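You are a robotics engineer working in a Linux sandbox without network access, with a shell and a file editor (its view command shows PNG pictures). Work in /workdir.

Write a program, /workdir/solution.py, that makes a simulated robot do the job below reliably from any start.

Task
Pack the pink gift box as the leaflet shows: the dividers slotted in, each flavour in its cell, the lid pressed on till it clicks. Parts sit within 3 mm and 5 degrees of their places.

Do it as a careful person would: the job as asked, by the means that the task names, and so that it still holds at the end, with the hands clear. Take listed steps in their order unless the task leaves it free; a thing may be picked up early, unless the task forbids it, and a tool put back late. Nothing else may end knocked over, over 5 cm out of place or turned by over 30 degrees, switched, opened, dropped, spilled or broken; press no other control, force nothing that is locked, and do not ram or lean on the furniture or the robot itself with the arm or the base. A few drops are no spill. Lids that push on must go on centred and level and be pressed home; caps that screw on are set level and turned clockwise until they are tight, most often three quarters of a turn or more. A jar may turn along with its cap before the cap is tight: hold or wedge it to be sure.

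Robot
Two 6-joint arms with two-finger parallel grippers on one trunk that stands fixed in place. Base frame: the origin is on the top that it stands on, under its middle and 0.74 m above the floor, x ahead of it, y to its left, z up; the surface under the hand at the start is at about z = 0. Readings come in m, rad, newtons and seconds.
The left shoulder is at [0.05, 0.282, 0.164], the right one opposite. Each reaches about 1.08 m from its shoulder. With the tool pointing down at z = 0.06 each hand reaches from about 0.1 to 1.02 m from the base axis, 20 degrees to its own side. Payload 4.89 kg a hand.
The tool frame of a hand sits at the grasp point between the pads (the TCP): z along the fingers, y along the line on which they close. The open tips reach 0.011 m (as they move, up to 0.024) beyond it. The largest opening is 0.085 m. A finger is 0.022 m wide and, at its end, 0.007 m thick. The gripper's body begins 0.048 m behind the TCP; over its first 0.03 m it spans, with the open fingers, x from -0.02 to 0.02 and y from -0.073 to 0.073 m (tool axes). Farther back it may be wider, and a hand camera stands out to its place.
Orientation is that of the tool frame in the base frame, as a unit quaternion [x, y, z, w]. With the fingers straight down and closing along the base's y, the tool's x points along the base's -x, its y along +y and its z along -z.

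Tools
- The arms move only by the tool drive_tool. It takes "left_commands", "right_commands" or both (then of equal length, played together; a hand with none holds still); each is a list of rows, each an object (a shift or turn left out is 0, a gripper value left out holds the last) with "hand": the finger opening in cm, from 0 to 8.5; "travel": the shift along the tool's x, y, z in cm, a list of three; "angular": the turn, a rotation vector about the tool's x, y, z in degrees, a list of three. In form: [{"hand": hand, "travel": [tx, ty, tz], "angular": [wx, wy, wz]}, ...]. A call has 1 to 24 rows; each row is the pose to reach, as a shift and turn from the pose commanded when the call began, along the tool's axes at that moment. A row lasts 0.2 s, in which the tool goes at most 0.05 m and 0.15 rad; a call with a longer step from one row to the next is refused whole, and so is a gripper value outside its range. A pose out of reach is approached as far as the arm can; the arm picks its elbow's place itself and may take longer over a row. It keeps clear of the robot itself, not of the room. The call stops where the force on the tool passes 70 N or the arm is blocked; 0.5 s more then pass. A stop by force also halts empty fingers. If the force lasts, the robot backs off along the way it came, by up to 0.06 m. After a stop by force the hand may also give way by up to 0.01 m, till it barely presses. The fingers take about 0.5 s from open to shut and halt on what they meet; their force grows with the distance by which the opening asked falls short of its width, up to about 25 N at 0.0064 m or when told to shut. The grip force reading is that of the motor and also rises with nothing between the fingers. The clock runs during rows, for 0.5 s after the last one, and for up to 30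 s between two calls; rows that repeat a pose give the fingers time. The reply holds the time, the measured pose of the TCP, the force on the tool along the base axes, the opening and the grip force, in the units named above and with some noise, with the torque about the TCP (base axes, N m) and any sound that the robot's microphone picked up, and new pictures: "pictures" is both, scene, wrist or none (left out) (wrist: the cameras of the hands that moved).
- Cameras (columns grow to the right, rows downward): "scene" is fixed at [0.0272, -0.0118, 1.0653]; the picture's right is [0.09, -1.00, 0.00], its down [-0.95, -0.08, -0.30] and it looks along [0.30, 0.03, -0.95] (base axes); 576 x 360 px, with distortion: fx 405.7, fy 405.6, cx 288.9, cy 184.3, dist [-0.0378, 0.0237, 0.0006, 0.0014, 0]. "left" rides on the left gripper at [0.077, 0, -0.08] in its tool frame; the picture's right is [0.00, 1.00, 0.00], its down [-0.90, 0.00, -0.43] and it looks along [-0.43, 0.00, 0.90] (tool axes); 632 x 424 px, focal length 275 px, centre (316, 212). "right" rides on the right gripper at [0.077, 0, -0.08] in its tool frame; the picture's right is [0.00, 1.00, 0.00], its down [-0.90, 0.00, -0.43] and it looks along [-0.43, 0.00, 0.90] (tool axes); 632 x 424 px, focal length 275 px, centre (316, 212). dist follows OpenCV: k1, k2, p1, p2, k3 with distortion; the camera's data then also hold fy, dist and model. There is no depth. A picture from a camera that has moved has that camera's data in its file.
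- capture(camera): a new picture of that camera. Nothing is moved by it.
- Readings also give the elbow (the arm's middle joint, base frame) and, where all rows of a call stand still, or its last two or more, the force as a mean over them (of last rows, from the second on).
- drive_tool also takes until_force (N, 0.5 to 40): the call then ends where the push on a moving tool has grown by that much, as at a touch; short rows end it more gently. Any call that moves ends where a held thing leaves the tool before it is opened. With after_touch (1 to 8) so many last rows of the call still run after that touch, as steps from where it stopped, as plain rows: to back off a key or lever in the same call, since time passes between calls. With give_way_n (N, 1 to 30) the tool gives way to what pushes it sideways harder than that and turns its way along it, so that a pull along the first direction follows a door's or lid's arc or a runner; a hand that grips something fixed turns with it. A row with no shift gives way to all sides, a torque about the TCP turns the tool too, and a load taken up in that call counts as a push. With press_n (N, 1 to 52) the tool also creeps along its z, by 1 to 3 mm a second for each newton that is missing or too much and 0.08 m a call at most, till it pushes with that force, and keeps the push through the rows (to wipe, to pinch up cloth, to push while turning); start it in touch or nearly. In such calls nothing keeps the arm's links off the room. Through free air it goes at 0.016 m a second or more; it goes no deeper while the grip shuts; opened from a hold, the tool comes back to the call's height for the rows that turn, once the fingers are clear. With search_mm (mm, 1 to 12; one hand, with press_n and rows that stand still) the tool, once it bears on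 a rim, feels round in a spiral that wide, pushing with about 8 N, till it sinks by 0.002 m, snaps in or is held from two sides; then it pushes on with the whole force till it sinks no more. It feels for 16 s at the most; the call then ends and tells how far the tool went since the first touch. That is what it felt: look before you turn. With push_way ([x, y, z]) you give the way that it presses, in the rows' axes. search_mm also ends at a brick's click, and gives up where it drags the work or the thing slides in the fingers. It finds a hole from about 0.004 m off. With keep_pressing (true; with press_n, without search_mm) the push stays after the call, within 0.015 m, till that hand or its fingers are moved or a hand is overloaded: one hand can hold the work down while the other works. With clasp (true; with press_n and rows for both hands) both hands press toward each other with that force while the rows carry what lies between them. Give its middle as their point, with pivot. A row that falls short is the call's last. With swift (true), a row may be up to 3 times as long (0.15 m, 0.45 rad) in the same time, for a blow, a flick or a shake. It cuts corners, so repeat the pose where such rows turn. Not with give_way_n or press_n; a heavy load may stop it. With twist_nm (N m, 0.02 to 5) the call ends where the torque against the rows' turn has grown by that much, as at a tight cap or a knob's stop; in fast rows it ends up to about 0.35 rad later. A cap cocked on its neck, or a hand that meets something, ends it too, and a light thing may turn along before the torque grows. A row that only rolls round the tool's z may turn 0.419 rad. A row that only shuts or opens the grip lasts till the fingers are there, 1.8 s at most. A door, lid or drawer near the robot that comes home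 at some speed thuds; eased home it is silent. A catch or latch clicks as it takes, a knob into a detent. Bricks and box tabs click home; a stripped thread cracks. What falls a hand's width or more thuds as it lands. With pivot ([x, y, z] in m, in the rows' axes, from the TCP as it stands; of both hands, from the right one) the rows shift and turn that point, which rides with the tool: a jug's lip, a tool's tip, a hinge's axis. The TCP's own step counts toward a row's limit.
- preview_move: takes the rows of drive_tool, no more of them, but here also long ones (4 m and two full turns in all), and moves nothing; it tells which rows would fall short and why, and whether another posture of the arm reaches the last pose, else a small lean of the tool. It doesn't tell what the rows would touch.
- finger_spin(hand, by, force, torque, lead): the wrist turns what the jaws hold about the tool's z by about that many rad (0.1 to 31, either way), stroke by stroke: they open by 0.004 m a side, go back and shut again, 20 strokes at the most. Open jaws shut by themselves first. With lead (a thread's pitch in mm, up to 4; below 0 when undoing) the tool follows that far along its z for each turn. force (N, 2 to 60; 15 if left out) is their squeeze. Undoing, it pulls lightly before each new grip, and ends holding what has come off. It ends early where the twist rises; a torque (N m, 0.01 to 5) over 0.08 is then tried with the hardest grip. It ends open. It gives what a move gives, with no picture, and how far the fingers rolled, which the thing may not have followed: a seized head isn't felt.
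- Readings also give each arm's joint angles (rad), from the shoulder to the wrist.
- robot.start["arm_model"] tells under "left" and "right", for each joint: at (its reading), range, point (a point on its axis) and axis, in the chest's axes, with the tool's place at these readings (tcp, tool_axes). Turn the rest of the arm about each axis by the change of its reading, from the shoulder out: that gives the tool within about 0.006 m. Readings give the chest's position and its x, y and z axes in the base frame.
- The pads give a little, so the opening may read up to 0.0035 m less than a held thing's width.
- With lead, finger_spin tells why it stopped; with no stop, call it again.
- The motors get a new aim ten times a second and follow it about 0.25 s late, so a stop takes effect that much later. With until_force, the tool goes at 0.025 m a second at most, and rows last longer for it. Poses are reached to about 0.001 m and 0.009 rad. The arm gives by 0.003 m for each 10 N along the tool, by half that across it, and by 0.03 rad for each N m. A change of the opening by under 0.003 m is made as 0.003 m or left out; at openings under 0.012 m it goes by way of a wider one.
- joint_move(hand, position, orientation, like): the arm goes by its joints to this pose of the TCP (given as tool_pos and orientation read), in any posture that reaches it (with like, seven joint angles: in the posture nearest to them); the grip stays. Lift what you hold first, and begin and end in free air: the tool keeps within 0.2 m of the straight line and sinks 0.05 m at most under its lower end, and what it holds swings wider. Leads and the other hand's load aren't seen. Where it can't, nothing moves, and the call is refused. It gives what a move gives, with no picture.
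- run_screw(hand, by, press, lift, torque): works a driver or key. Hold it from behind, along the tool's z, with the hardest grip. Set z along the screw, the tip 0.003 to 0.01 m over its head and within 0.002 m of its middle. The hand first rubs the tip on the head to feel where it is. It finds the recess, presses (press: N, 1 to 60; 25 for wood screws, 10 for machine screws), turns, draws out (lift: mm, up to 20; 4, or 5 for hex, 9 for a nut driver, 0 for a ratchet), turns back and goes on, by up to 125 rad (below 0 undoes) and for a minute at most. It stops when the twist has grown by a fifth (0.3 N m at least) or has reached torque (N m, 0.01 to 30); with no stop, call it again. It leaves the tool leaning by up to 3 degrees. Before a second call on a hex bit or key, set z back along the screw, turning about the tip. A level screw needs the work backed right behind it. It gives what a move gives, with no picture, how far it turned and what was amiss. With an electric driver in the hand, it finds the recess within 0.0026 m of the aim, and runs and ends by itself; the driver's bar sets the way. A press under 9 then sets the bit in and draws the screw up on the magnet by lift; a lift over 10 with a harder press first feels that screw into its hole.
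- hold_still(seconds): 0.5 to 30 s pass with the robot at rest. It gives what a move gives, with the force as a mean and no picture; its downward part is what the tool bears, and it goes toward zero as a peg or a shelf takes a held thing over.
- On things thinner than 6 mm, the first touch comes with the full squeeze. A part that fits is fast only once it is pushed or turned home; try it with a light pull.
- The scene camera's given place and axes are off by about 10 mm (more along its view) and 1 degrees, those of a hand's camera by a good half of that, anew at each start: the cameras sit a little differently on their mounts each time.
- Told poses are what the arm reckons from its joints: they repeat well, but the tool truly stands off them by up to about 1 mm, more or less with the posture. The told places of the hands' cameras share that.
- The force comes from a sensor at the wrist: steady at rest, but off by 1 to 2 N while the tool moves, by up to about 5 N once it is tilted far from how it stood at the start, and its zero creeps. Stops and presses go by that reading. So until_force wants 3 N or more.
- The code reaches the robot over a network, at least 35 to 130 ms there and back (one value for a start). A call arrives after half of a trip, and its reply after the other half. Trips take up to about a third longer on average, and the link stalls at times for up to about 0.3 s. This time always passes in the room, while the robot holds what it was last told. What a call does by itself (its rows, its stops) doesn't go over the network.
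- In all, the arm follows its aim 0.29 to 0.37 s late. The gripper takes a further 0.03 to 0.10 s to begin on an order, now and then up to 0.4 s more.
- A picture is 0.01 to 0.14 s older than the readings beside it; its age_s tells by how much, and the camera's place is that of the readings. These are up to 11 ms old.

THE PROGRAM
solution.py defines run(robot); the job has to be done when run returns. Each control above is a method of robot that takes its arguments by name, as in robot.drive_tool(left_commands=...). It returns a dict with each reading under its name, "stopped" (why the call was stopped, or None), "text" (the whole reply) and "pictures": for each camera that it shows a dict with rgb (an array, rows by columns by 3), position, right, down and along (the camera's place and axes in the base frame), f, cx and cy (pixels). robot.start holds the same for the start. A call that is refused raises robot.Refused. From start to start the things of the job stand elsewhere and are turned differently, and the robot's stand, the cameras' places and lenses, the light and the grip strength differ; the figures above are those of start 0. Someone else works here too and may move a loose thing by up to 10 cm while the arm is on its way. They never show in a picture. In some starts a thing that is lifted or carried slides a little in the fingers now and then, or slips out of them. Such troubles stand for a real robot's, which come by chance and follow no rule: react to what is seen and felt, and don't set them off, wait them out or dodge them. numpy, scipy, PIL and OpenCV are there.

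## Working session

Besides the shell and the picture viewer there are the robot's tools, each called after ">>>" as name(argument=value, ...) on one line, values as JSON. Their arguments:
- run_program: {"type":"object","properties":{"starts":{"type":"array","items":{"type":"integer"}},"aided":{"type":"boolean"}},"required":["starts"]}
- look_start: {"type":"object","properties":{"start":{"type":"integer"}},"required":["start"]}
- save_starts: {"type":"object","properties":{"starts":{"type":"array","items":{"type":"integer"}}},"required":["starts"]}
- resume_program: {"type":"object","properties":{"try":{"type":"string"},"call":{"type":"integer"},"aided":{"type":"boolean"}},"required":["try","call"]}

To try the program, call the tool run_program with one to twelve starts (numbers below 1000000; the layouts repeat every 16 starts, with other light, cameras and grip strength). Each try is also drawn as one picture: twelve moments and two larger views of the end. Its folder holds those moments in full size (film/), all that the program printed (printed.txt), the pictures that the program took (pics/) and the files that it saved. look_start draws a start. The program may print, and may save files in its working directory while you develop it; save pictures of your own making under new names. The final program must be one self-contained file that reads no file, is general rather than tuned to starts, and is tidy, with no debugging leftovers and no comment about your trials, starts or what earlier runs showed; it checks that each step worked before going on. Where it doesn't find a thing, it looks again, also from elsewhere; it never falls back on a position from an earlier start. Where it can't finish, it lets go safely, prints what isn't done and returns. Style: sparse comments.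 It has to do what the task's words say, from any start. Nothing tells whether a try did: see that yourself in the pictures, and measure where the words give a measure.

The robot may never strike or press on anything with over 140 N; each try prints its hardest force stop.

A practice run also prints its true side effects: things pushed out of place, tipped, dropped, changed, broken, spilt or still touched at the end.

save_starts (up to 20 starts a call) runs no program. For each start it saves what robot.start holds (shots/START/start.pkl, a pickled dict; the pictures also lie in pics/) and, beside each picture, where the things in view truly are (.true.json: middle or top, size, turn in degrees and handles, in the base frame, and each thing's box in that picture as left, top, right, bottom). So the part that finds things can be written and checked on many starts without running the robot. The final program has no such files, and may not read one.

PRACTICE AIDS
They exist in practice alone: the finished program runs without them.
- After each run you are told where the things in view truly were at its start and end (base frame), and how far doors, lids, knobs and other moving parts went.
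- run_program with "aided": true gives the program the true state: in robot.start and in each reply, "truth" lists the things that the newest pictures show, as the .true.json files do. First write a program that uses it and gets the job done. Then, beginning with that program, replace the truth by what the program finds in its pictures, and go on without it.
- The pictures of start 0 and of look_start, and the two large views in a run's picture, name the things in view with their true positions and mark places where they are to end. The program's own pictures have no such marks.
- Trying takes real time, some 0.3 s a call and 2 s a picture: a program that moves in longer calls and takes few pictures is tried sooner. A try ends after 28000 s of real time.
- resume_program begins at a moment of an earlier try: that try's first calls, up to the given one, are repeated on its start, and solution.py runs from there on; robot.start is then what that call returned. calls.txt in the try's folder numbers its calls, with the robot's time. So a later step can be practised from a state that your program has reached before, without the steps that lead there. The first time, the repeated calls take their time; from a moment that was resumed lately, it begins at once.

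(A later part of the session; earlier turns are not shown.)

View /tmp/a.png

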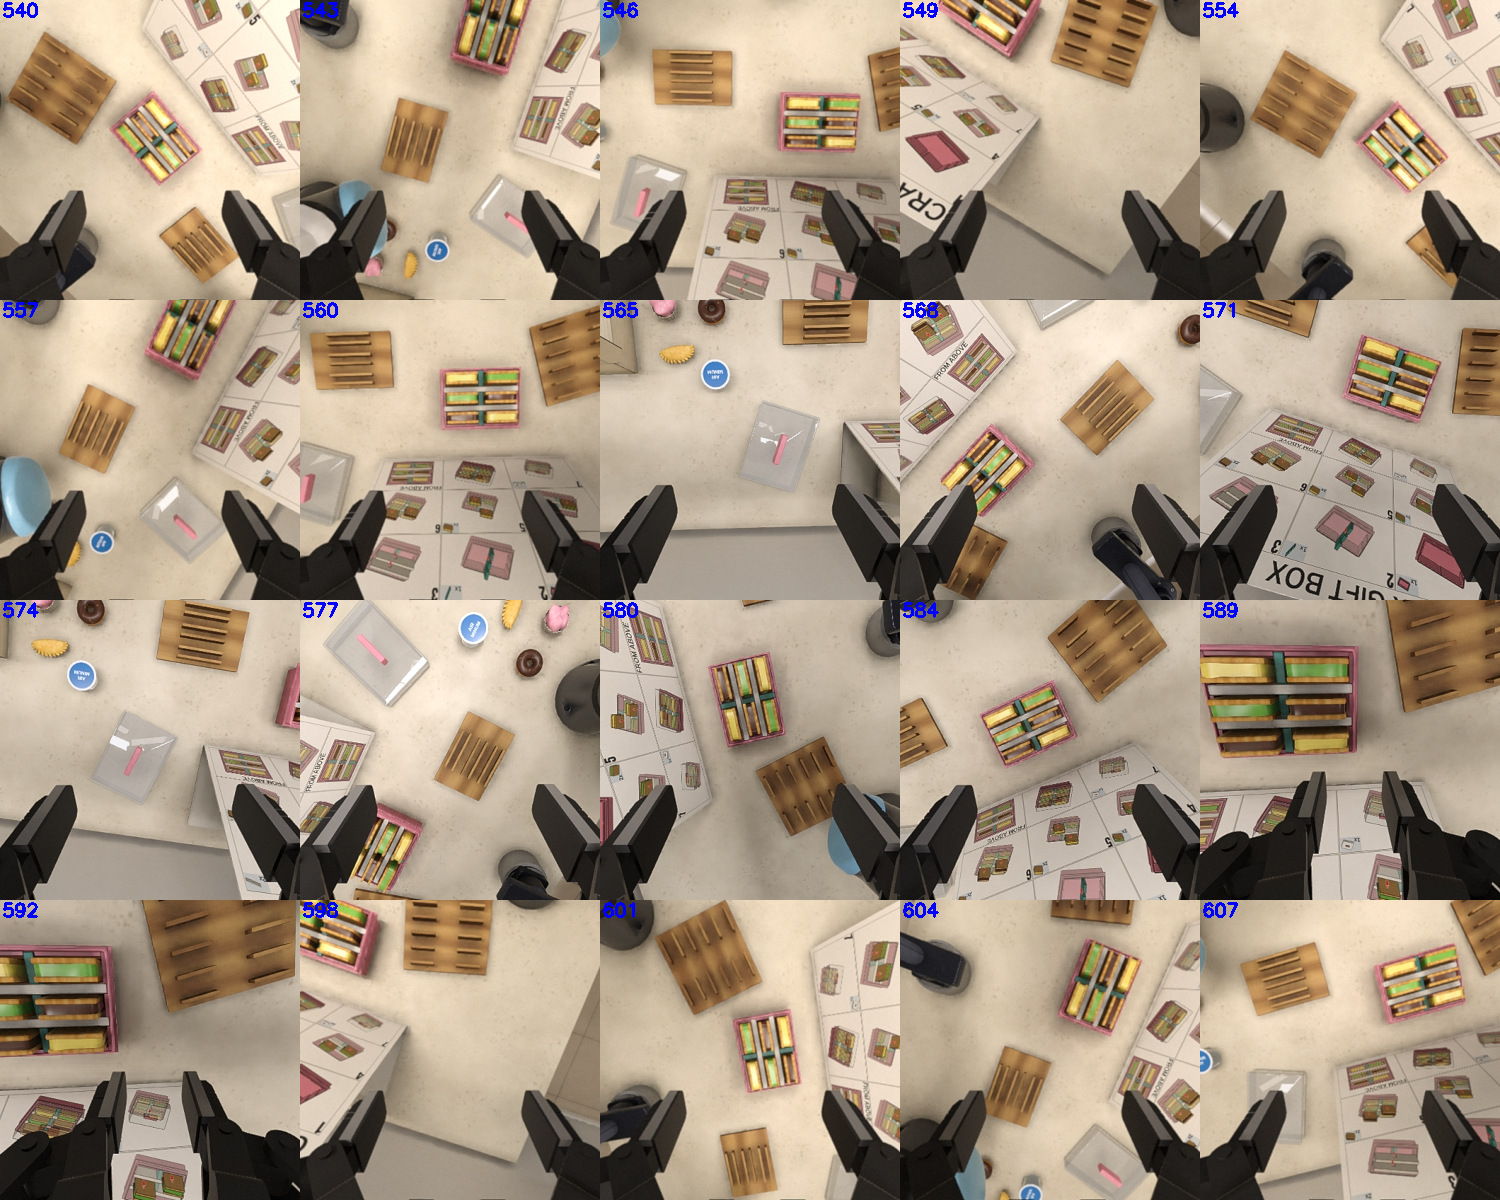

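```bash
cd /workdir && cat src/d_arm.py; cat src/c_see.py | head -120
```

```text
# ---------------------------------------------------------------- arms

UPPER_ARM, FOREARM, WRIST, HAND = 0.425, 0.392, 0.1, 0.242
SHOULDER_OFFSET, WRIST_OFFSET = 0.138, 0.134
TUCKED = 0.45
NO_LOAD = np.zeros((0, 4))


def block(frame, half, radius=0.0):
    return inverse(frame), np.asarray(half, float), radius


def capsule(a, b, radius):
    a, b = np.asarray(a, float), np.asarray(b, float)
    along = unit(b - a)
    across = unit(np.cross(along, [0.3, 0.5, 0.8]))
    return block(pose((a + b) / 2, np.c_[along, across, np.cross(along, across)]), (norm(b - a) / 2, 0, 0), radius)


def distance(points, obstacle):
    into, half, radius = obstacle
    over = np.abs(apply(into, points)) - half
    return norm(np.maximum(over, 0)) + np.minimum(over.max(-1), 0) - radius


MAST = [capsule((0, 0, -0.02), (0, 0, 0.03), 0.046),
        block(shift(-0.02, 0, 0.1), (0.075, 0.022, 0.012), 0.004),
        capsule((0, 0, 0.08), (-0.25, 0, 0.8), 0.022)]


def hand_spheres(opening):
    """Fingers, linkage, palm and camera as spheres (x, y, z, radius) in the tool frame."""
    half, reach = opening / 2, finger_reach(opening)
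    balls = [(0, 0, -0.085, 0.04), (0, 0, -0.13, 0.043), (0, 0, -0.17, 0.043),
             (0.055, 0, -0.105, 0.018), (0.082, 0.008, -0.09, 0.02), (0.082, -0.008, -0.09, 0.02)]
    for side in (-1, 1):
        balls += [(x, side * (half + 0.0038), reach - z, 0.004) for x in (-0.0075, 0, 0.0075) for z in (0.004, 0.012)]
        balls += [(x, side * (half + 0.007), reach - 0.028, 0.008) for x in (-0.005, 0.005)]
        balls += [(0, side * (half + 0.012), reach - 0.052, 0.016), (0, side * (0.042 + 0.3 * half), -0.075, 0.02)]
    return np.array(balls)


def finger_reach(opening):
    """How far the finger tips stand out beyond the grasp point."""
    return 0.0243 - 0.0133 * (max(opening - 0.01, 0) / 0.075) ** 2.2


class Arm:
    def __init__(self, robot, side):
        self.robot, self.side = robot, side
        self.sign = 1 if side == "left" else -1
        model = robot.start["arm_model"][side]
        self.base = np.array(model["point"][0]) + robot.start["chest position"]
        self.limits = np.abs(np.array(model["range"])[[0, 3, 6], 1]) - 0.05
        self.lens, self.calibrated = np.eye(4), False
        self.load, self.heard = NO_LOAD, ""
        self.bias = np.zeros(3), np.eye(3)
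        self.read(robot.start)
        self.mount = inverse(self.tool) @ told_camera(robot.start["pictures"][side])
        self.aim, self.grip = self.tool.copy(), min(self.opening, 0.085)

    def read(self, reply):
        self.reply = reply
        self.told = pose(reply[self.side + "_tool_pos"], Rotation.from_quat(reply[self.side + "_orientation"]).as_matrix())
        self.tool = pose(self.told[:3, 3] + self.bias[0], self.bias[1] @ self.told[:3, :3])
        self.opening = reply[self.side + "_opening"]
        self.force = np.array(reply.get(self.side + "_mean force", reply[self.side + "_force"]))

    def call(self, control, path, **options):
        try:
            return control(**{self.side + "_commands": self.rows(path)}, **options)
        except self.robot.Refused as refusal:
            raise Trouble(f"the robot refused a move: {refusal}") from None

    def look(self):
        """Takes a picture and ties the pose readings to the camera's."""
        picture = Picture(self, self.robot.capture(camera=self.side)["pictures"][self.side], self.opening)
        self.tool, self.aim = picture.tool, picture.tool
        self.bias = self.tool[:3, 3] - self.told[:3, 3], self.tool[:3, :3] @ self.told[:3, :3].T
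        return picture

    def wrist_axes(self, position, along):
        offset = position - HAND * along - self.base
        radius = np.maximum(np.hypot(offset[:, 0], offset[:, 1]), WRIST_OFFSET)
        heading = np.arctan2(offset[:, 1], offset[:, 0]) + self.sign * np.arcsin(WRIST_OFFSET / radius)
        ahead = np.stack([np.cos(heading), np.sin(heading), 0 * heading], 1)
        inward = self.sign * np.cross(ahead, Z)
        return heading, ahead, inward, self.sign * unit(np.cross(inward, along))

    def posture(self, tools):
        """Links as (end, end, radius), the last joint's angle, and whether the joints allow each pose."""
        position, along = tools[:, :3, 3], tools[:, :3, 2]
        heading, ahead, inward, knuckle = self.wrist_axes(position, along)
        hub = position - HAND * along
        wrist = hub - WRIST * knuckle
        forward, rise = np.sum((wrist - self.base) * ahead, 1), wrist[:, 2] - self.base[2]
        cosine = (forward ** 2 + rise ** 2 - UPPER_ARM ** 2 - FOREARM ** 2) / (2 * UPPER_ARM * FOREARM)
        bend = np.arccos(np.clip(cosine, -1, 1))
        lean = np.arctan2(forward, rise) - np.arctan2(FOREARM * np.sin(bend), UPPER_ARM + FOREARM * np.cos(bend))
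        elbow = self.base + UPPER_ARM * (np.sin(lean)[:, None] * ahead + np.cos(lean)[:, None] * Z)
        roll = np.arctan2(np.sum(tools[:, :3, 1] * knuckle, 1), -np.sum(tools[:, :3, 0] * knuckle, 1))
        allowed = ((np.abs(np.stack([heading, bend, roll], 1)) < self.limits).all(1) & (bend > 0.2)
                   & (np.abs(np.sum(along * inward, 1)) < 0.93) & (norm((hub - self.base)[:, :2]) > WRIST_OFFSET + 0.02))
        base = self.base + 0 * hub
        links = [(base - 0.16 * Z, base + 0.02 * Z, 0.064),
                 (base + 0.04 * inward, base + 0.15 * inward, 0.08),
                 (base + SHOULDER_OFFSET * inward, elbow + SHOULDER_OFFSET * inward, 0.052),
                 (elbow + 0.02 * inward, elbow + 0.15 * inward, 0.057),
                 (elbow, wrist - WRIST_OFFSET * inward, 0.04),
                 (wrist - 0.145 * inward, wrist, 0.042),
                 (wrist - 0.01 * knuckle, hub + 0.01 * knuckle, 0.042),
                 (hub - 0.02 * along, hub + 0.09 * along, 0.042)]
        return links, roll, allowed

    def rolled(self, position, along, roll):
        """Tool poses with a given angle of the last joint."""
        knuckle = self.wrist_axes(position, along)[3]
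        across = -knuckle * np.cos(roll)[:, None] - np.cross(along, knuckle) * np.sin(roll)[:, None]
        tools = np.tile(np.eye(4), (len(position), 1, 1))
        tools[:, :3] = np.stack([across, np.cross(along, across), along, position], 2)
        return tools

    def as_obstacles(self, tool=None):
        tool = self.aim if tool is None else tool
        links = [capsule(a[0], b[0], radius) for a, b, radius in self.posture(tool[None])[0]]
        return links + [block(tool @ shift(*ball[:3]), (0, 0, 0), ball[3]) for ball in hand_spheres(self.grip)]

    def clearance(self, tools, obstacles, opening=None, load=None):
        """Least distance to the obstacles and to the arm's own links for each pose; -1 where it is out of reach."""
        tools = np.asarray(tools)
        links, _, allowed = self.posture(tools)
        balls = np.vstack([hand_spheres(self.grip if opening is None else opening), self.load if load is None else load])
        hand = np.einsum("nij,kj->nki", tools[:, :3, :3], balls[:, :3]) + tools[:, None, :3, 3]
        shares = np.linspace(0, 1, 8)[None, :, None]
        chain = [a[:, None] + shares * (b - a)[:, None] for a, b, _ in links[2:]]
        points = np.concatenate(chain + [hand], 1)
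        radii = np.r_[np.repeat([link[2] for link in links[2:]], 8), balls[:, 3]]
        least = np.where(allowed, 1.0, -1.0)
        for obstacle in obstacles:
            least = np.minimum(least, (distance(points, obstacle) - radii).min(1))
        for (a, b, radius), first in zip(links[:3] + links[4:5], (32, 32, 32, 48)):
            along, offset = (b - a)[:, None], points[:, first:] - a[:, None]
            share = np.clip(np.sum(offset * along, 2) / np.sum(along * along, 2), 0, 1)
            least = np.minimum(least, (norm(offset - share[..., None] * along) - radius - radii[first:]).min(1))
        return least

    def sweep(self, a, b):
        """Poses from a to b, along a line or an arc about the arm's base, that keep the last joint in range."""
        ends = np.array([a, b])
        rolls = self.posture(ends)[1]
        share = np.linspace(0, 1, 3 + int(max(gap(a, b)[0] / 0.02, abs(rolls[1] - rolls[0]) / 0.1, gap(a, b)[1] / 0.1)))
        mix = np.c_[1 - share, share]
        position = mix @ ends[:, :3, 3]
        offset = ends[:, :3, 3] - self.base
        bearing = np.arctan2(offset[:, 1], offset[:, 0])
        if abs(bearing[1] - bearing[0]) > 1.0:
            around = np.c_[np.cos(mix @ bearing), np.sin(mix @ bearing)]
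            position[:, :2] = self.base[:2] + (mix @ norm(offset[:, :2]))[:, None] * around
        return self.rolled(position, unit(mix @ ends[:, :3, 2]), mix @ rolls)

    def routes(self, goal, obstacles):
        """Clear paths to the goal, the plainest first."""
        start = self.aim
        ends = np.array([start, goal])
        start_room, goal_room = self.clearance(ends, obstacles)
        if goal_room < 0:
            return
        rolls = self.posture(ends)[1]

        def stop(position, share):
            along = unit((1 - share) * start[:3, 2] + share * goal[:3, 2])
            return self.rolled(np.array([position]), along[None], np.array([rolls @ [1 - share, share]]))[0]

        def raised(tool, height):
            return shift(z=max(0, height - tool[2, 3])) @ tool

        def drawn_in(tool, share):
            offset = (tool[:3, 3] - self.base) * (1, 1, 0)
            return stop(tool[:3, 3] - offset * max(0, 1 - TUCKED / norm(offset)), share)

        def options():
            yield []
            top = max(start[2, 3], goal[2, 3])
            for height in (top, top + 0.04, top + 0.1, top + 0.18):
                up, over = raised(start, height), raised(goal, height)
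                yield [up, over]
                yield [up, drawn_in(up, 0), drawn_in(over, 1), over]
                yield [up, stop([0.3, (start[1, 3] + goal[1, 3]) / 2, height], 0.5), over]
                yield [up, stop([0.3, start[1, 3], height], 0), stop([0.3, goal[1, 3], height], 1), over]
            chance = np.random.default_rng(0)
            for _ in range(150):
                yield [stop(end[:3, 3] + chance.uniform([-0.15, -0.15, 0], [0.2, 0.15, 0.2]), share)
                       for end, share in ((start, chance.uniform(0, 0.4)), (goal, chance.uniform(0.6, 1)))]

        for stops in options():
            stops = [start, *stops, goal]
            path = np.concatenate([self.sweep(a, b) for a, b in zip(stops, stops[1:])])
            wanted = np.minimum(0.018, np.minimum(start_room + 0.2 * norm(path[:, :3, 3] - start[:3, 3]),
                                                  goal_room + 0.2 * norm(path[:, :3, 3] - goal[:3, 3]))) - 0.002
            if (self.clearance(path, obstacles) > wanted).all():
                yield path

    def rows(self, path):
        rows, last = [], np.zeros(3)
        for step in inverse(self.aim) @ np.asarray(path):
            short = rotvec(step)
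            last = min(short, short - 2 * np.pi * unit(short), key=lambda vector: norm(vector - last))
            rows.append({"hand": 100 * self.grip, "travel": (100 * step[:3, 3]).tolist(), "angular": np.degrees(last).tolist()})
        return rows

    def reaches(self, path):
        """Asks the robot whether it would follow these poses."""
        reply = self.call(self.robot.preview_move, path)
        if any("fall short" in key for key in reply): print("PREVIEW", reply["text"][:220])  #DBG
        return not any("fall short" in key for key in reply)

    def follow(self, path, pace=1.0, rest=0, **options):
        """Drives through the poses; returns False if the arm stopped or fell short."""
        path = [self.aim, *path]
        costs = [max(far / 0.045, angle / 0.135) / pace for far, angle in map(gap, path, path[1:])]
        marks = np.r_[0, np.cumsum(costs) + 1e-9 * np.arange(1, len(path))]
        places = np.interp(np.linspace(0, marks[-1], 1 + max(1, int(np.ceil(marks[-1]))))[1:], marks, np.arange(len(path)))
        steps = [blend(path[int(at)], path[min(int(at) + 1, len(path) - 1)], at % 1) for at in places]
        steps += steps[-1:] * rest
        while steps:
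            now, steps = steps[:21], steps[21:]
            self.read(self.call(self.robot.drive_tool, now, **options))
            self.heard += str(self.reply.get("heard", ""))
            short = self.reply["stopped"] or any("out of reach" in key for key in self.reply)
            self.aim = self.tool.copy() if short else now[-1]
            if short and "as much as was asked" not in str(short): print("STOP", self.reply["stopped"], [v for k, v in self.reply.items() if "out of reach" in k])  #DBG
            if len(self.load) and ("left the tool" in str(short) or self.opening < self.grip + 0.0015):
                self.load = NO_LOAD
                raise Trouble("it slipped out of the fingers")
            if short:
                return False
        return True

    def move(self, path, pace=1.0, rest=0):
        if not self.follow(path, pace, rest):
            raise Trouble("the hand was stopped on its way")

        if opening != self.grip:
            self.grip = opening
            self.follow([self.aim], rest=1)

    def parked(self, heading):
        """A pose up and out of the other arm's way."""
        bearing = self.sign * (heading - 0.3)
        position = self.base + [TUCKED * np.cos(bearing), TUCKED * np.sin(bearing), 0.26]
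        return self.rolled(position[None], -Z[None], np.zeros(1))[0]

    def is_parked(self, heading):
        return bool(gap(self.aim, self.parked(heading))[0] < 0.02)


# ---------------------------------------------------------------- seeing

TABLE_TINT = np.array([1.0, 0.96, 0.87], np.float32)
HUES = {"pink": (353, 17, 0.2), "pale pink": (357, 19, 0.06), "teal": (158, 33, 0.11), "pandan": (95, 27, 0.22),
        "vanilla": (56, 11, 0.3), "biscuit": (35, 9, 0.38), "chocolate": (12, 16, 0.14)}
RACK_HUE = 34
EDGE_TINTS = {"pink": (1, -1.04, 0), "pale pink": (2.5, -2.6, 0), "teal": (-1.4, 1, 0.5)}


def told_camera(shot):
    return pose(shot["position"], Rotation.from_matrix(np.c_[shot["right"], shot["down"], shot["along"]]).as_matrix())


def ramp(value, low, high):
    return np.clip((value - low) / (high - low), 0, 1)


def sample(image, pixels):
    pixels = np.asarray(pixels, np.float32)
    grid = pixels.reshape(len(pixels), -1, 2)
    values = cv2.remap(image, grid, None, cv2.INTER_LINEAR, borderMode=cv2.BORDER_CONSTANT)
    return values.reshape(pixels.shape[:-1] + image.shape[2:])


def gripper_corners(opening):
    half, reach = opening / 2, finger_reach(opening)
    solids = [corners((-0.038, -0.04, -0.1), (0.038, 0.04, -0.066))]
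    for side in ([1, 1, 1], [1, -1, 1]):
        pad = corners((-0.011, half, reach - 0.04), (0.011, half + 0.011, reach - 0.001))
        link = corners((-0.014, half - 0.001, reach - 0.06), (0.014, half + 0.023, reach - 0.034))
        root = corners((-0.02, 0.008, -0.09), (0.02, 0.045 + 0.35 * half, -0.07))
        solids += [np.vstack([pad, link]) * side, np.vstack([link, root]) * side]
    return solids


class Picture:
    """One picture of a hand camera, with its colours taken relative to the table's."""

    def __init__(self, arm, shot, opening):
        self.arm, self.told, self.opening = arm, told_camera(shot), opening
        self.focal, self.middle = shot["f"], np.array([shot["cx"], shot["cy"]]) - 0.5
        rgb = cv2.GaussianBlur(shot["rgb"].astype(np.float32), (0, 0), 0.7)
        few = rgb[::4, ::4].reshape(-1, 3)
        pale = few[(few.min(1) > 0.62 * few.max(1)) & (few.max(1) > 0.5 * np.percentile(few.max(1), 90))]
        self.rgb = rgb / np.median(pale if len(pale) > 200 else few, 0) * TABLE_TINT
        self.maps = {}

    @property
    def camera(self):
        return self.told @ self.arm.lens

    @property
    def tool(self):
        return self.told @ inverse(self.arm.mount)

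    def project(self, points, camera=None):
        local = apply(inverse(self.camera if camera is None else camera), points)
        return self.middle + self.focal * local[..., :2] / np.maximum(local[..., 2:], 1e-3)

    def rays(self, pixels):
        flat = (pixels - self.middle) / self.focal
        return np.concatenate([flat, np.ones_like(flat[..., :1])], -1) @ self.camera[:3, :3].T

    def colour(self, name):
        """How much each pixel looks like the named stuff, from 0 to 1."""
        if name not in self.maps:
            hue, strength, light = cv2.split(cv2.cvtColor(self.rgb, cv2.COLOR_RGB2HSV))
            if name == "white":
                likeness = ramp(strength, 0.3, 0.2) * ramp(light, 0.3, 0.45)
            else:
                middle, spread, least = HUES[name]
                off = np.abs((hue - middle + 180) % 360 - 180)
                likeness = ramp(off, spread + 3, spread - 3) * ramp(strength, least - 0.06, least + 0.06) * ramp(light, 0.08, 0.14)
                if name == "chocolate":
                    likeness *= ramp(light, 0.9, 0.7) * ramp(strength, 0.8, 0.66)
            self.maps[name] = likeness.astype(np.float32)
        return self.maps[name]

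    def brightness(self):
        """High where a pixel is lighter and less yellow than the table."""
        return 3 * np.clip(self.rgb[..., 2], 0.75, 1.15) + 3 * np.clip(self.rgb[..., 2] - self.rgb[..., 0], -0.15, 0)

    def baked(self):
        """High on biscuit, which is lighter than the wooden racks."""
        return self.colour("biscuit") * ramp(self.rgb[..., 0], 0.4, 1.0)

    def open_view(self, covers=()):
        """1 where neither the gripper nor one of the covers (corner points) is in the way."""
        mask = np.ones(self.rgb.shape[:2], np.uint8)
        for points in [apply(self.tool, solid) for solid in gripper_corners(self.opening)] + list(covers):
            outline = cv2.convexHull(np.clip(self.project(points), -5000, 5000).round().astype(np.int32))
            cv2.fillConvexPoly(mask, outline, 0)
        margin = 5 if self.arm.calibrated else 41
        return cv2.erode(mask, np.ones((margin, margin), np.uint8)).astype(np.float32)

    def shows(self, point):
        return sample(self.open_view(), self.project(point[None]))[0] > 0.99

    def edges(self, shape, frame, mask):
        """Points on the shape's visible edges, their outward normals in the picture, and what lies inside."""
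        points = apply(frame, shape.points)
        pixels = self.project(points)
        along = self.project(points + 0.001 * shape.tangents @ frame[:3, :3].T) - pixels
        normals = unit(along) @ [[0, 1], [-1, 0]]
        eye = apply(inverse(frame), self.camera[:3, 3])
        (a, a_face, a_far), (b, b_face, b_far) = (
            shape.cast(eye, self.rays(pixels + side * normals) @ frame[:3, :3]) for side in (-0.6, 0.6))
        depth = apply(inverse(self.camera), points)[:, 2]
        uppermost = np.abs(frame[2, :3]).argmax()
        a_top, b_top = a_face == uppermost, b_face == uppermost
        swap = (shape.rank[b] > shape.rank[a]) | ((shape.rank[b] == shape.rank[a]) & b_top & ~a_top)
        normals[swap] *= -1
        inner, on_top = np.where(swap, b, a), np.where(swap, b_top, a_top)
        differ = (shape.stuff[a] != shape.stuff[b]) | ((uppermost in shape.creased) & (a_top != b_top))
        seen = np.maximum(a_far, b_far) > depth - 0.002
        keep = differ & seen & (inner >= 0) & (sample(mask, pixels) > 0.99)
        keep &= norm(along) > 0.25 * self.focal * 0.001 / np.abs(depth)
        return shape.points[keep], pixels[keep], normals[keep], shape.stuff[inner[keep]], on_top[keep]

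    def faces(self, shape, frame, mask):
```

```bash
cd /workdir && ls runs | tr '\n' ' '; cat dev/res.py; ls shots | head -30; grep -h "^.*leaflet" runs/*/out.txt | sed 's/.*leaflet/leaflet/' | head -150
```

```text
002_start1 003_start0 004_start1 005_start1 005_start13 006_start0 006_start10 006_start11 006_start12 006_start2 006_start3 006_start4 006_start5 006_start6 006_start7 006_start8 006_start9 007_start14 007_start15 007_start17 007_start29 008_start11 009_start11 010_start11 010_start8 011_start11 012_start10 012_start11 012_start2 013_start1 013_start10 013_start11 013_start2 014_start10 014_start13 014_start3 014_start8 015_start10 015_start13 015_start3 015_start8 016_start0 016_start11 016_start14 016_start2 016_start4 016_start5 016_start7 016_start9 017_start4 018_start12 018_start15 018_start21 018_start6 019_start12 019_start15 019_start21 019_start6 020_start1 020_start12 020_start15 020_start6 021_start12 021_start15 021_start2 021_start6 022_start33 022_start34 022_start36 022_start38 022_start39 022_start41 022_start44 022_start47 023_start33 023_start36 023_start38 023_start39 024_start48 024_start49 024_start50 024_start51 024_start52 024_start53 024_start54 024_start55 024_start56 024_start57 024_start58 024_start59 025_start60 025_start61 025_start62 025_start63 026_start64 026_start65 026_start66 026_start67 026_start68 026_start69 026_start70 026_start71 026_start72 026_start73 026_start74 026_start75 027_start69 028_start69 029_start69 030_start1 030_start10 030_start3 030_start69 031_start10 031_start3 031_start69 032_start76 032_start77 032_start78 032_start79 032_start80 032_start81 032_start82 032_start83 032_start84 032_start85 032_start86 032_start87 """res.py RUN...: one compact line per event of interest"""
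import sys,re,glob
for d in sorted(sum((glob.glob('/workdir/runs/'+a+'*') for a in sys.argv[1:]),[])):
    try: L=open(d+'/out.txt').read().split('\n')
    except Exception: print(d,'no out'); continue
    out=[];taps=prev=0
    def flush():
        global taps,prev
        if taps>1: out.append(f'taps{taps-1}')
        if prev: out.append(f'P{prev}')
        taps=prev=0
    for l in L:
        l=re.sub(r'(\[\d+/\d+\] *)+',lambda m:m.group(0).split()[-1]+' ',l); at=(re.findall(r'\[(\d+/\d+)\]',l) or [''])[0]; l=re.sub(r'\[\d+/\d+\] *','',l).strip()
        if at: last=at
        if l.startswith('=='): flush(); out.append('|'+l[3:7])
        elif l.startswith('in '): taps+=1
        elif l.startswith('PREVIEW'): prev+=1
        elif l.startswith('plan'): w=l.split(); out.append(w[2][0].upper()+('f' if w[3]=='2.65' else '')+('e' if float(w[4])>=0.1 else ''))
        elif l.startswith(('seated',)):
            q=float(l.split()[2]); flush()
            if q<0.6: out.append(f'seat{q}')
        elif l.startswith('held'):
            if float(l.split()[1])<0.65: out.append('held'+l.split()[1])
        elif l.startswith('box'):
            if float(l.split()[1])<0.8: out.append('box'+l.split()[1])
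        elif l.startswith('close'):
            if float(l.split()[1])<0.65: out.append('close'+l.split()[1])
        elif l.startswith('lid ') :
            if 'snap' in l and 'snap' not in out[-1]: out.append('snap@'+re.findall(r'\[(.*?)\]',l)[1].split()[-1])
        elif l.startswith(('noted','gripped','leaflet','calibrated','handover')) or not l or 'heard' in l and 'snap' in l: pass
        elif l.startswith(('File','~','self.','job.','return','try')): pass
        else: out.append(f'<{last} '+re.sub(r' +',' ',l)[:70]+'>')
    flush(); print(d.split('/')[-1],' '.join(out))
0
1
10
11
12
13
14
15
2
3
4
5
6
7
8
9
leaflet (array([ 0.52, -0.06,  0.  ]), 0.18215035179506783) (61, 28, 109)
leaflet (array([ 0.52, -0.01, -0.  ]), 0.34062361613430003) (309, 170, 602)
leaflet (array([0.51, 0.13, 0.  ]), 0.2634673454823641) (68, 40, 109)
leaflet (array([0.51, 0.09, 0.  ]), 0.18271083385461231) (439, 289, 823)
leaflet (array([ 0.51, -0.05, -0.  ]), 0.23169071935004337) (50, 27, 114)
leaflet (array([ 0.51, -0.01,  0.  ]), 0.3429816441167326) (264, 163, 590)
leaflet (array([ 0.52, -0.02,  0.  ]), 0.23006297899213804) (83, 35, 148)
leaflet (array([ 0.52, -0.08,  0.  ]), 0.35176705639537864) (635, 356, 943)
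leaflet (array([0.52, 0.03, 0.  ]), 0.3633728100283613) (94, 55, 129)
leaflet (array([0.52, 0.03, 0.  ]), 0.35843738399601754) (503, 277, 883)
leaflet (array([0.52, 0.18, 0.  ]), 0.3248586557848242) (20, 13, 28)
leaflet (array([ 0.52, -0.05,  0.  ]), 0.21500381133229937) (55, 25, 113)
leaflet (array([ 0.52, -0.03, -0.  ]), 0.3101646428921436) (326, 171, 587)
leaflet (array([ 0.52, -0.06, -0.  ]), 0.24032135549959474) (89, 50, 151)
leaflet (array([ 0.52, -0.07, -0.  ]), 0.3488702729011699) (654, 394, 949)
leaflet (array([0.52, 0.03, 0.  ]), 0.07235486895199156) (77, 49, 119)
leaflet (array([0.51, 0.08, 0.  ]), 0.18618875809273527) (452, 280, 885)
leaflet (array([ 0.52, -0.04, -0.  ]), 0.2691868689887486) (88, 51, 117)
leaflet (array([ 0.52, -0.07, -0.  ]), 0.3372412426091386) (440, 261, 701)
leaflet (array([ 0.52, -0.08,  0.  ]), 0.3576229641991755) (354, 195, 580)
leaflet (array([ 0.51, -0.07,  0.  ]), 0.33275750993834075) (368, 224, 580)
leaflet (array([ 0.51, -0.06, -0.  ]), 0.3114200908971798) (329, 174, 483)
leaflet (array([ 0.47, -0.06, -0.  ]), 0.2050721604413823) (104, 67, 144)
leaflet (array([0.48, 0.01, 0.  ]), 0.32168032763053267) (352, 235, 880)
leaflet (array([ 0.52, -0.05,  0.  ]), 0.24540089815142582) (108, 49, 152)
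leaflet (array([0.52, 0.  , 0.  ]), 0.3434421493880189) (396, 224, 939)
leaflet (array([0.51, 0.13, 0.  ]), 0.2631472062376383) (67, 40, 107)
leaflet (array([0.51, 0.08, 0.  ]), 0.1908154696305596) (419, 265, 867)
leaflet (array([ 0.52, -0.05,  0.  ]), 0.25828625966981295) (74, 35, 110)
leaflet (array([ 0.51, -0.07, -0.  ]), 0.32367496715328453) (418, 231, 695)
leaflet (array([ 0.47, -0.02,  0.  ]), 0.24461526662784405) (97, 62, 142)
leaflet (array([0.47, 0.  , 0.  ]), 0.3296260341684403) (398, 253, 894)
leaflet (array([ 0.52, -0.04, -0.  ]), 0.2575526790499563) (89, 41, 137)
leaflet (array([ 0.52, -0.01, -0.  ]), 0.3172765194992965) (410, 235, 939)
leaflet (array([ 0.51, -0.03, -0.  ]), 0.1704112476990039) (102, 54, 138)
leaflet (array([0.51, 0.03, 0.  ]), 0.3192115479965777) (591, 353, 1068)
leaflet (array([ 0.51, -0.05,  0.  ]), 0.22672491118789365) (35, 20, 103)
leaflet (array([ 0.52, -0.03, -0.  ]), 0.3711272834348346) (278, 160, 594)
leaflet (array([ 0.52, -0.08, -0.  ]), 0.2220130816743136) (83, 45, 127)
leaflet (array([ 0.52, -0.01, -0.  ]), 0.3673572613048257) (294, 179, 692)
leaflet (array([ 0.52, -0.04,  0.  ]), 0.27509189387656446) (88, 43, 141)
leaflet (array([ 0.52, -0.08, -0.  ]), 0.34924443775831515) (656, 398, 958)
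leaflet (array([ 0.5 , -0.03,  0.  ]), 0.2559977484657014) (47, 26, 81)
leaflet (array([ 0.52, -0.06, -0.  ]), 0.3383041946609285) (196, 113, 617)
leaflet (array([ 0.51, -0.02,  0.  ]), 0.16306174606709056) (95, 64, 150)
leaflet (array([0.51, 0.03, 0.  ]), 0.2995646511205405) (539, 361, 924)
leaflet (array([ 0.51, -0.08,  0.  ]), 0.2499062175117716) (67, 33, 99)
leaflet (array([ 0.51, -0.04,  0.  ]), 0.35131487803323963) (405, 233, 799)
leaflet (array([ 0.5 , -0.06, -0.  ]), 0.1845234547681032) (57, 36, 119)
leaflet (array([ 0.51,  0.02, -0.  ]), 0.337089873310199) (307, 163, 748)
leaflet (array([0.44, 0.08, 0.  ]), 0.3605376109995713) (149, 106, 182)
leaflet (array([ 0.44,  0.02, -0.  ]), 0.30758000920084744) (883, 643, 1172)
leaflet (array([0.47, 0.04, 0.  ]), 0.37061941071747895) (92, 65, 150)
leaflet (array([ 0.47,  0.03, -0.  ]), 0.3818467320063784) (642, 451, 1007)
leaflet (array([ 0.52,  0.02, -0.  ]), 0.23404976175765238) (104, 59, 148)
leaflet (array([ 0.51,  0.04, -0.  ]), 0.3300831766402009) (634, 397, 1097)
leaflet (array([ 0.48, -0.02,  0.  ]), 0.3005871460910667) (64, 41, 119)
leaflet (array([ 0.48,  0.  , -0.  ]), 0.3587461574817502) (651, 395, 1033)
leaflet (array([0.52, 0.02, 0.  ]), 0.3693631969389138) (80, 50, 113)
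leaflet (array([0.52, 0.02, 0.  ]), 0.3649771324333245) (525, 293, 920)
leaflet (array([ 0.44, -0.01,  0.  ]), 0.18971362994958096) (129, 81, 167)
leaflet (array([ 0.44,  0.03, -0.  ]), 0.30721245669469277) (827, 571, 1103)
leaflet (array([ 0.47, -0.05,  0.  ]), 0.20643651894327755) (94, 53, 152)
leaflet (array([ 0.47,  0.01, -0.  ]), 0.342716465425059) (636, 433, 1034)
leaflet (array([ 0.49, -0.01,  0.  ]), 0.30151342530753156) (90, 50, 152)
leaflet (array([0.48, 0.  , 0.  ]), 0.3584798649149997) (714, 435, 1113)
leaflet (array([ 0.44, -0.01, -0.  ]), 0.22529510655491847) (132, 89, 183)
leaflet (array([0.44, 0.03, 0.  ]), 0.3007753123649944) (843, 636, 1164)
leaflet (array([ 0.48, -0.01,  0.  ]), 0.2657876422922608) (88, 55, 134)
leaflet (array([0.48, 0.01, 0.  ]), 0.3469341756032633) (647, 444, 947)
leaflet (array([ 0.52, -0.05,  0.  ]), 0.2567339488089083) (85, 50, 136)
leaflet (array([ 0.52, -0.07,  0.  ]), 0.34035952285759447) (590, 352, 911)
leaflet (array([ 0.48, -0.06,  0.  ]), 0.21382378228771942) (96, 60, 138)
leaflet (array([0.48, 0.  , 0.  ]), 0.3578259938682208) (762, 500, 1089)
leaflet (array([0.52, 0.03, 0.  ]), 0.35600915083915335) (118, 72, 174)
leaflet (array([0.52, 0.  , 0.  ]), 0.325569778184011) (556, 319, 828)
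leaflet (array([ 0.5 , -0.03,  0.  ]), 0.24406102334052843) (64, 41, 120)
leaflet (array([ 0.51, -0.07,  0.  ]), 0.36862037865801756) (600, 377, 856)
leaflet (array([ 0.48, -0.05, -0.  ]), 0.16489807515683208) (64, 30, 125)
leaflet (array([0.48, 0.  , 0.  ]), 0.3586327185702116) (704, 463, 1044)
leaflet (array([ 0.51, -0.05,  0.  ]), 0.27227635290807584) (75, 37, 112)
leaflet (array([ 0.51, -0.04,  0.  ]), 0.3661051409142444) (633, 394, 956)
leaflet (array([ 0.5 , -0.04,  0.  ]), 0.17154677863608986) (68, 45, 135)
leaflet (array([0.51, 0.02, 0.  ]), 0.2925920381356771) (416, 238, 760)
leaflet (array([ 0.53, -0.06, -0.  ]), 0.19418841782714388) (83, 54, 133)
leaflet (array([0.52, 0.02, 0.  ]), 0.3385778594255513) (503, 288, 835)
leaflet (array([ 0.52, -0.06,  0.  ]), 0.2864842777301117) (89, 39, 158)
leaflet (array([ 0.51, -0.08, -0.  ]), 0.37335754615123057) (328, 219, 940)
leaflet (array([ 0.48, -0.03,  0.  ]), 0.22995265726674052) (135, 74, 184)
leaflet (array([ 0.46,  0.01, -0.  ]), 0.33923427326022665) (312, 240, 959)
leaflet (array([ 0.51, -0.04, -0.  ]), 0.2614165852143615) (63, 35, 105)
leaflet (array([ 0.5 , -0.06,  0.  ]), 0.3368560884861739) (364, 236, 713)
leaflet (array([ 0.51, -0.04,  0.  ]), 0.1843241607719831) (86, 50, 138)
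leaflet (array([0.52, 0.03, 0.  ]), 0.3189887716698328) (544, 319, 966)
leaflet (array([ 0.48, -0.04,  0.  ]), 0.24718604247852446) (85, 55, 133)
leaflet (array([ 0.48,  0.  , -0.  ]), 0.3569165952830943) (494, 358, 972)
leaflet (array([ 0.51, -0.07,  0.  ]), 0.272931321392039) (72, 44, 113)
leaflet (array([ 0.51, -0.04,  0.  ]), 0.35189051428816026) (627, 380, 899)
leaflet (array([ 0.52, -0.  ,  0.  ]), 0.35919045416467266) (104, 56, 132)
leaflet (array([ 0.52, -0.01, -0.  ]), 0.3720558746187588) (391, 222, 740)
leaflet (array([ 0.49, -0.07,  0.  ]), 0.18386291428404078) (62, 38, 130)
leaflet (array([0.5 , 0.02, 0.  ]), 0.356526635345146) (512, 324, 873)
leaflet (array([0.51, 0.04, 0.  ]), 0.10395838089212124) (68, 38, 104)
leaflet (array([0.51, 0.07, 0.  ]), 0.2028454169265864) (466, 309, 911)
leaflet (array([ 0.51, -0.1 , -0.  ]), 0.1543578015179902) (63, 34, 117)
leaflet (array([ 0.49, -0.02, -0.  ]), 0.36529323137329917) (211, 157, 830)
leaflet (array([ 0.44, -0.  ,  0.  ]), 0.2271394254907635) (109, 77, 149)
leaflet (array([ 0.44,  0.03, -0.  ]), 0.30486956178160485) (632, 480, 952)
leaflet (array([ 0.52, -0.05,  0.  ]), 0.25860419623117376) (77, 39, 114)
leaflet (array([ 0.52, -0.08,  0.  ]), 0.3395515203423283) (543, 302, 852)
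leaflet (array([ 0.53, -0.04, -0.  ]), 0.2333852661484706) (92, 51, 148)
leaflet (array([ 0.5 , -0.01, -0.  ]), 0.3697851794342024) (242, 186, 931)
leaflet (array([ 0.48, -0.05, -0.  ]), 0.1698592770677439) (109, 72, 172)
leaflet (array([ 0.47,  0.02, -0.  ]), 0.3476444352033615) (671, 461, 996)
leaflet (array([ 0.53, -0.05,  0.  ]), 0.20975296581360744) (101, 67, 149)
leaflet (array([ 0.52,  0.02, -0.  ]), 0.3629062865039563) (571, 318, 929)
leaflet (array([0.52, 0.05, 0.  ]), 0.09887836305736017) (68, 39, 105)
leaflet (array([0.51, 0.08, 0.  ]), 0.19393362305652934) (423, 269, 877)
leaflet (array([ 0.47, -0.04,  0.  ]), 0.24454855911988593) (93, 72, 134)
leaflet (array([0.47, 0.  , 0.  ]), 0.3394468161594909) (375, 247, 919)
leaflet (array([ 0.52,  0.03, -0.  ]), 0.2526832815089859) (70, 42, 101)
leaflet (array([0.52, 0.05, 0.  ]), 0.32303110801565527) (586, 371, 853)
leaflet (array([0.52, 0.13, 0.  ]), 0.2578922976577583) (70, 42, 116)
leaflet (array([0.51, 0.08, 0.  ]), 0.1950791785086541) (409, 271, 831)
leaflet (array([ 0.47, -0.02,  0.  ]), 0.25803017440325665) (100, 64, 149)
leaflet (array([0.47, 0.  , 0.  ]), 0.3308570110634623) (356, 243, 921)
leaflet (array([ 0.51, -0.03,  0.  ]), 0.18962566099430817) (74, 37, 108)
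leaflet (array([0.51, 0.04, 0.  ]), 0.29963251499371846) (552, 330, 833)
```

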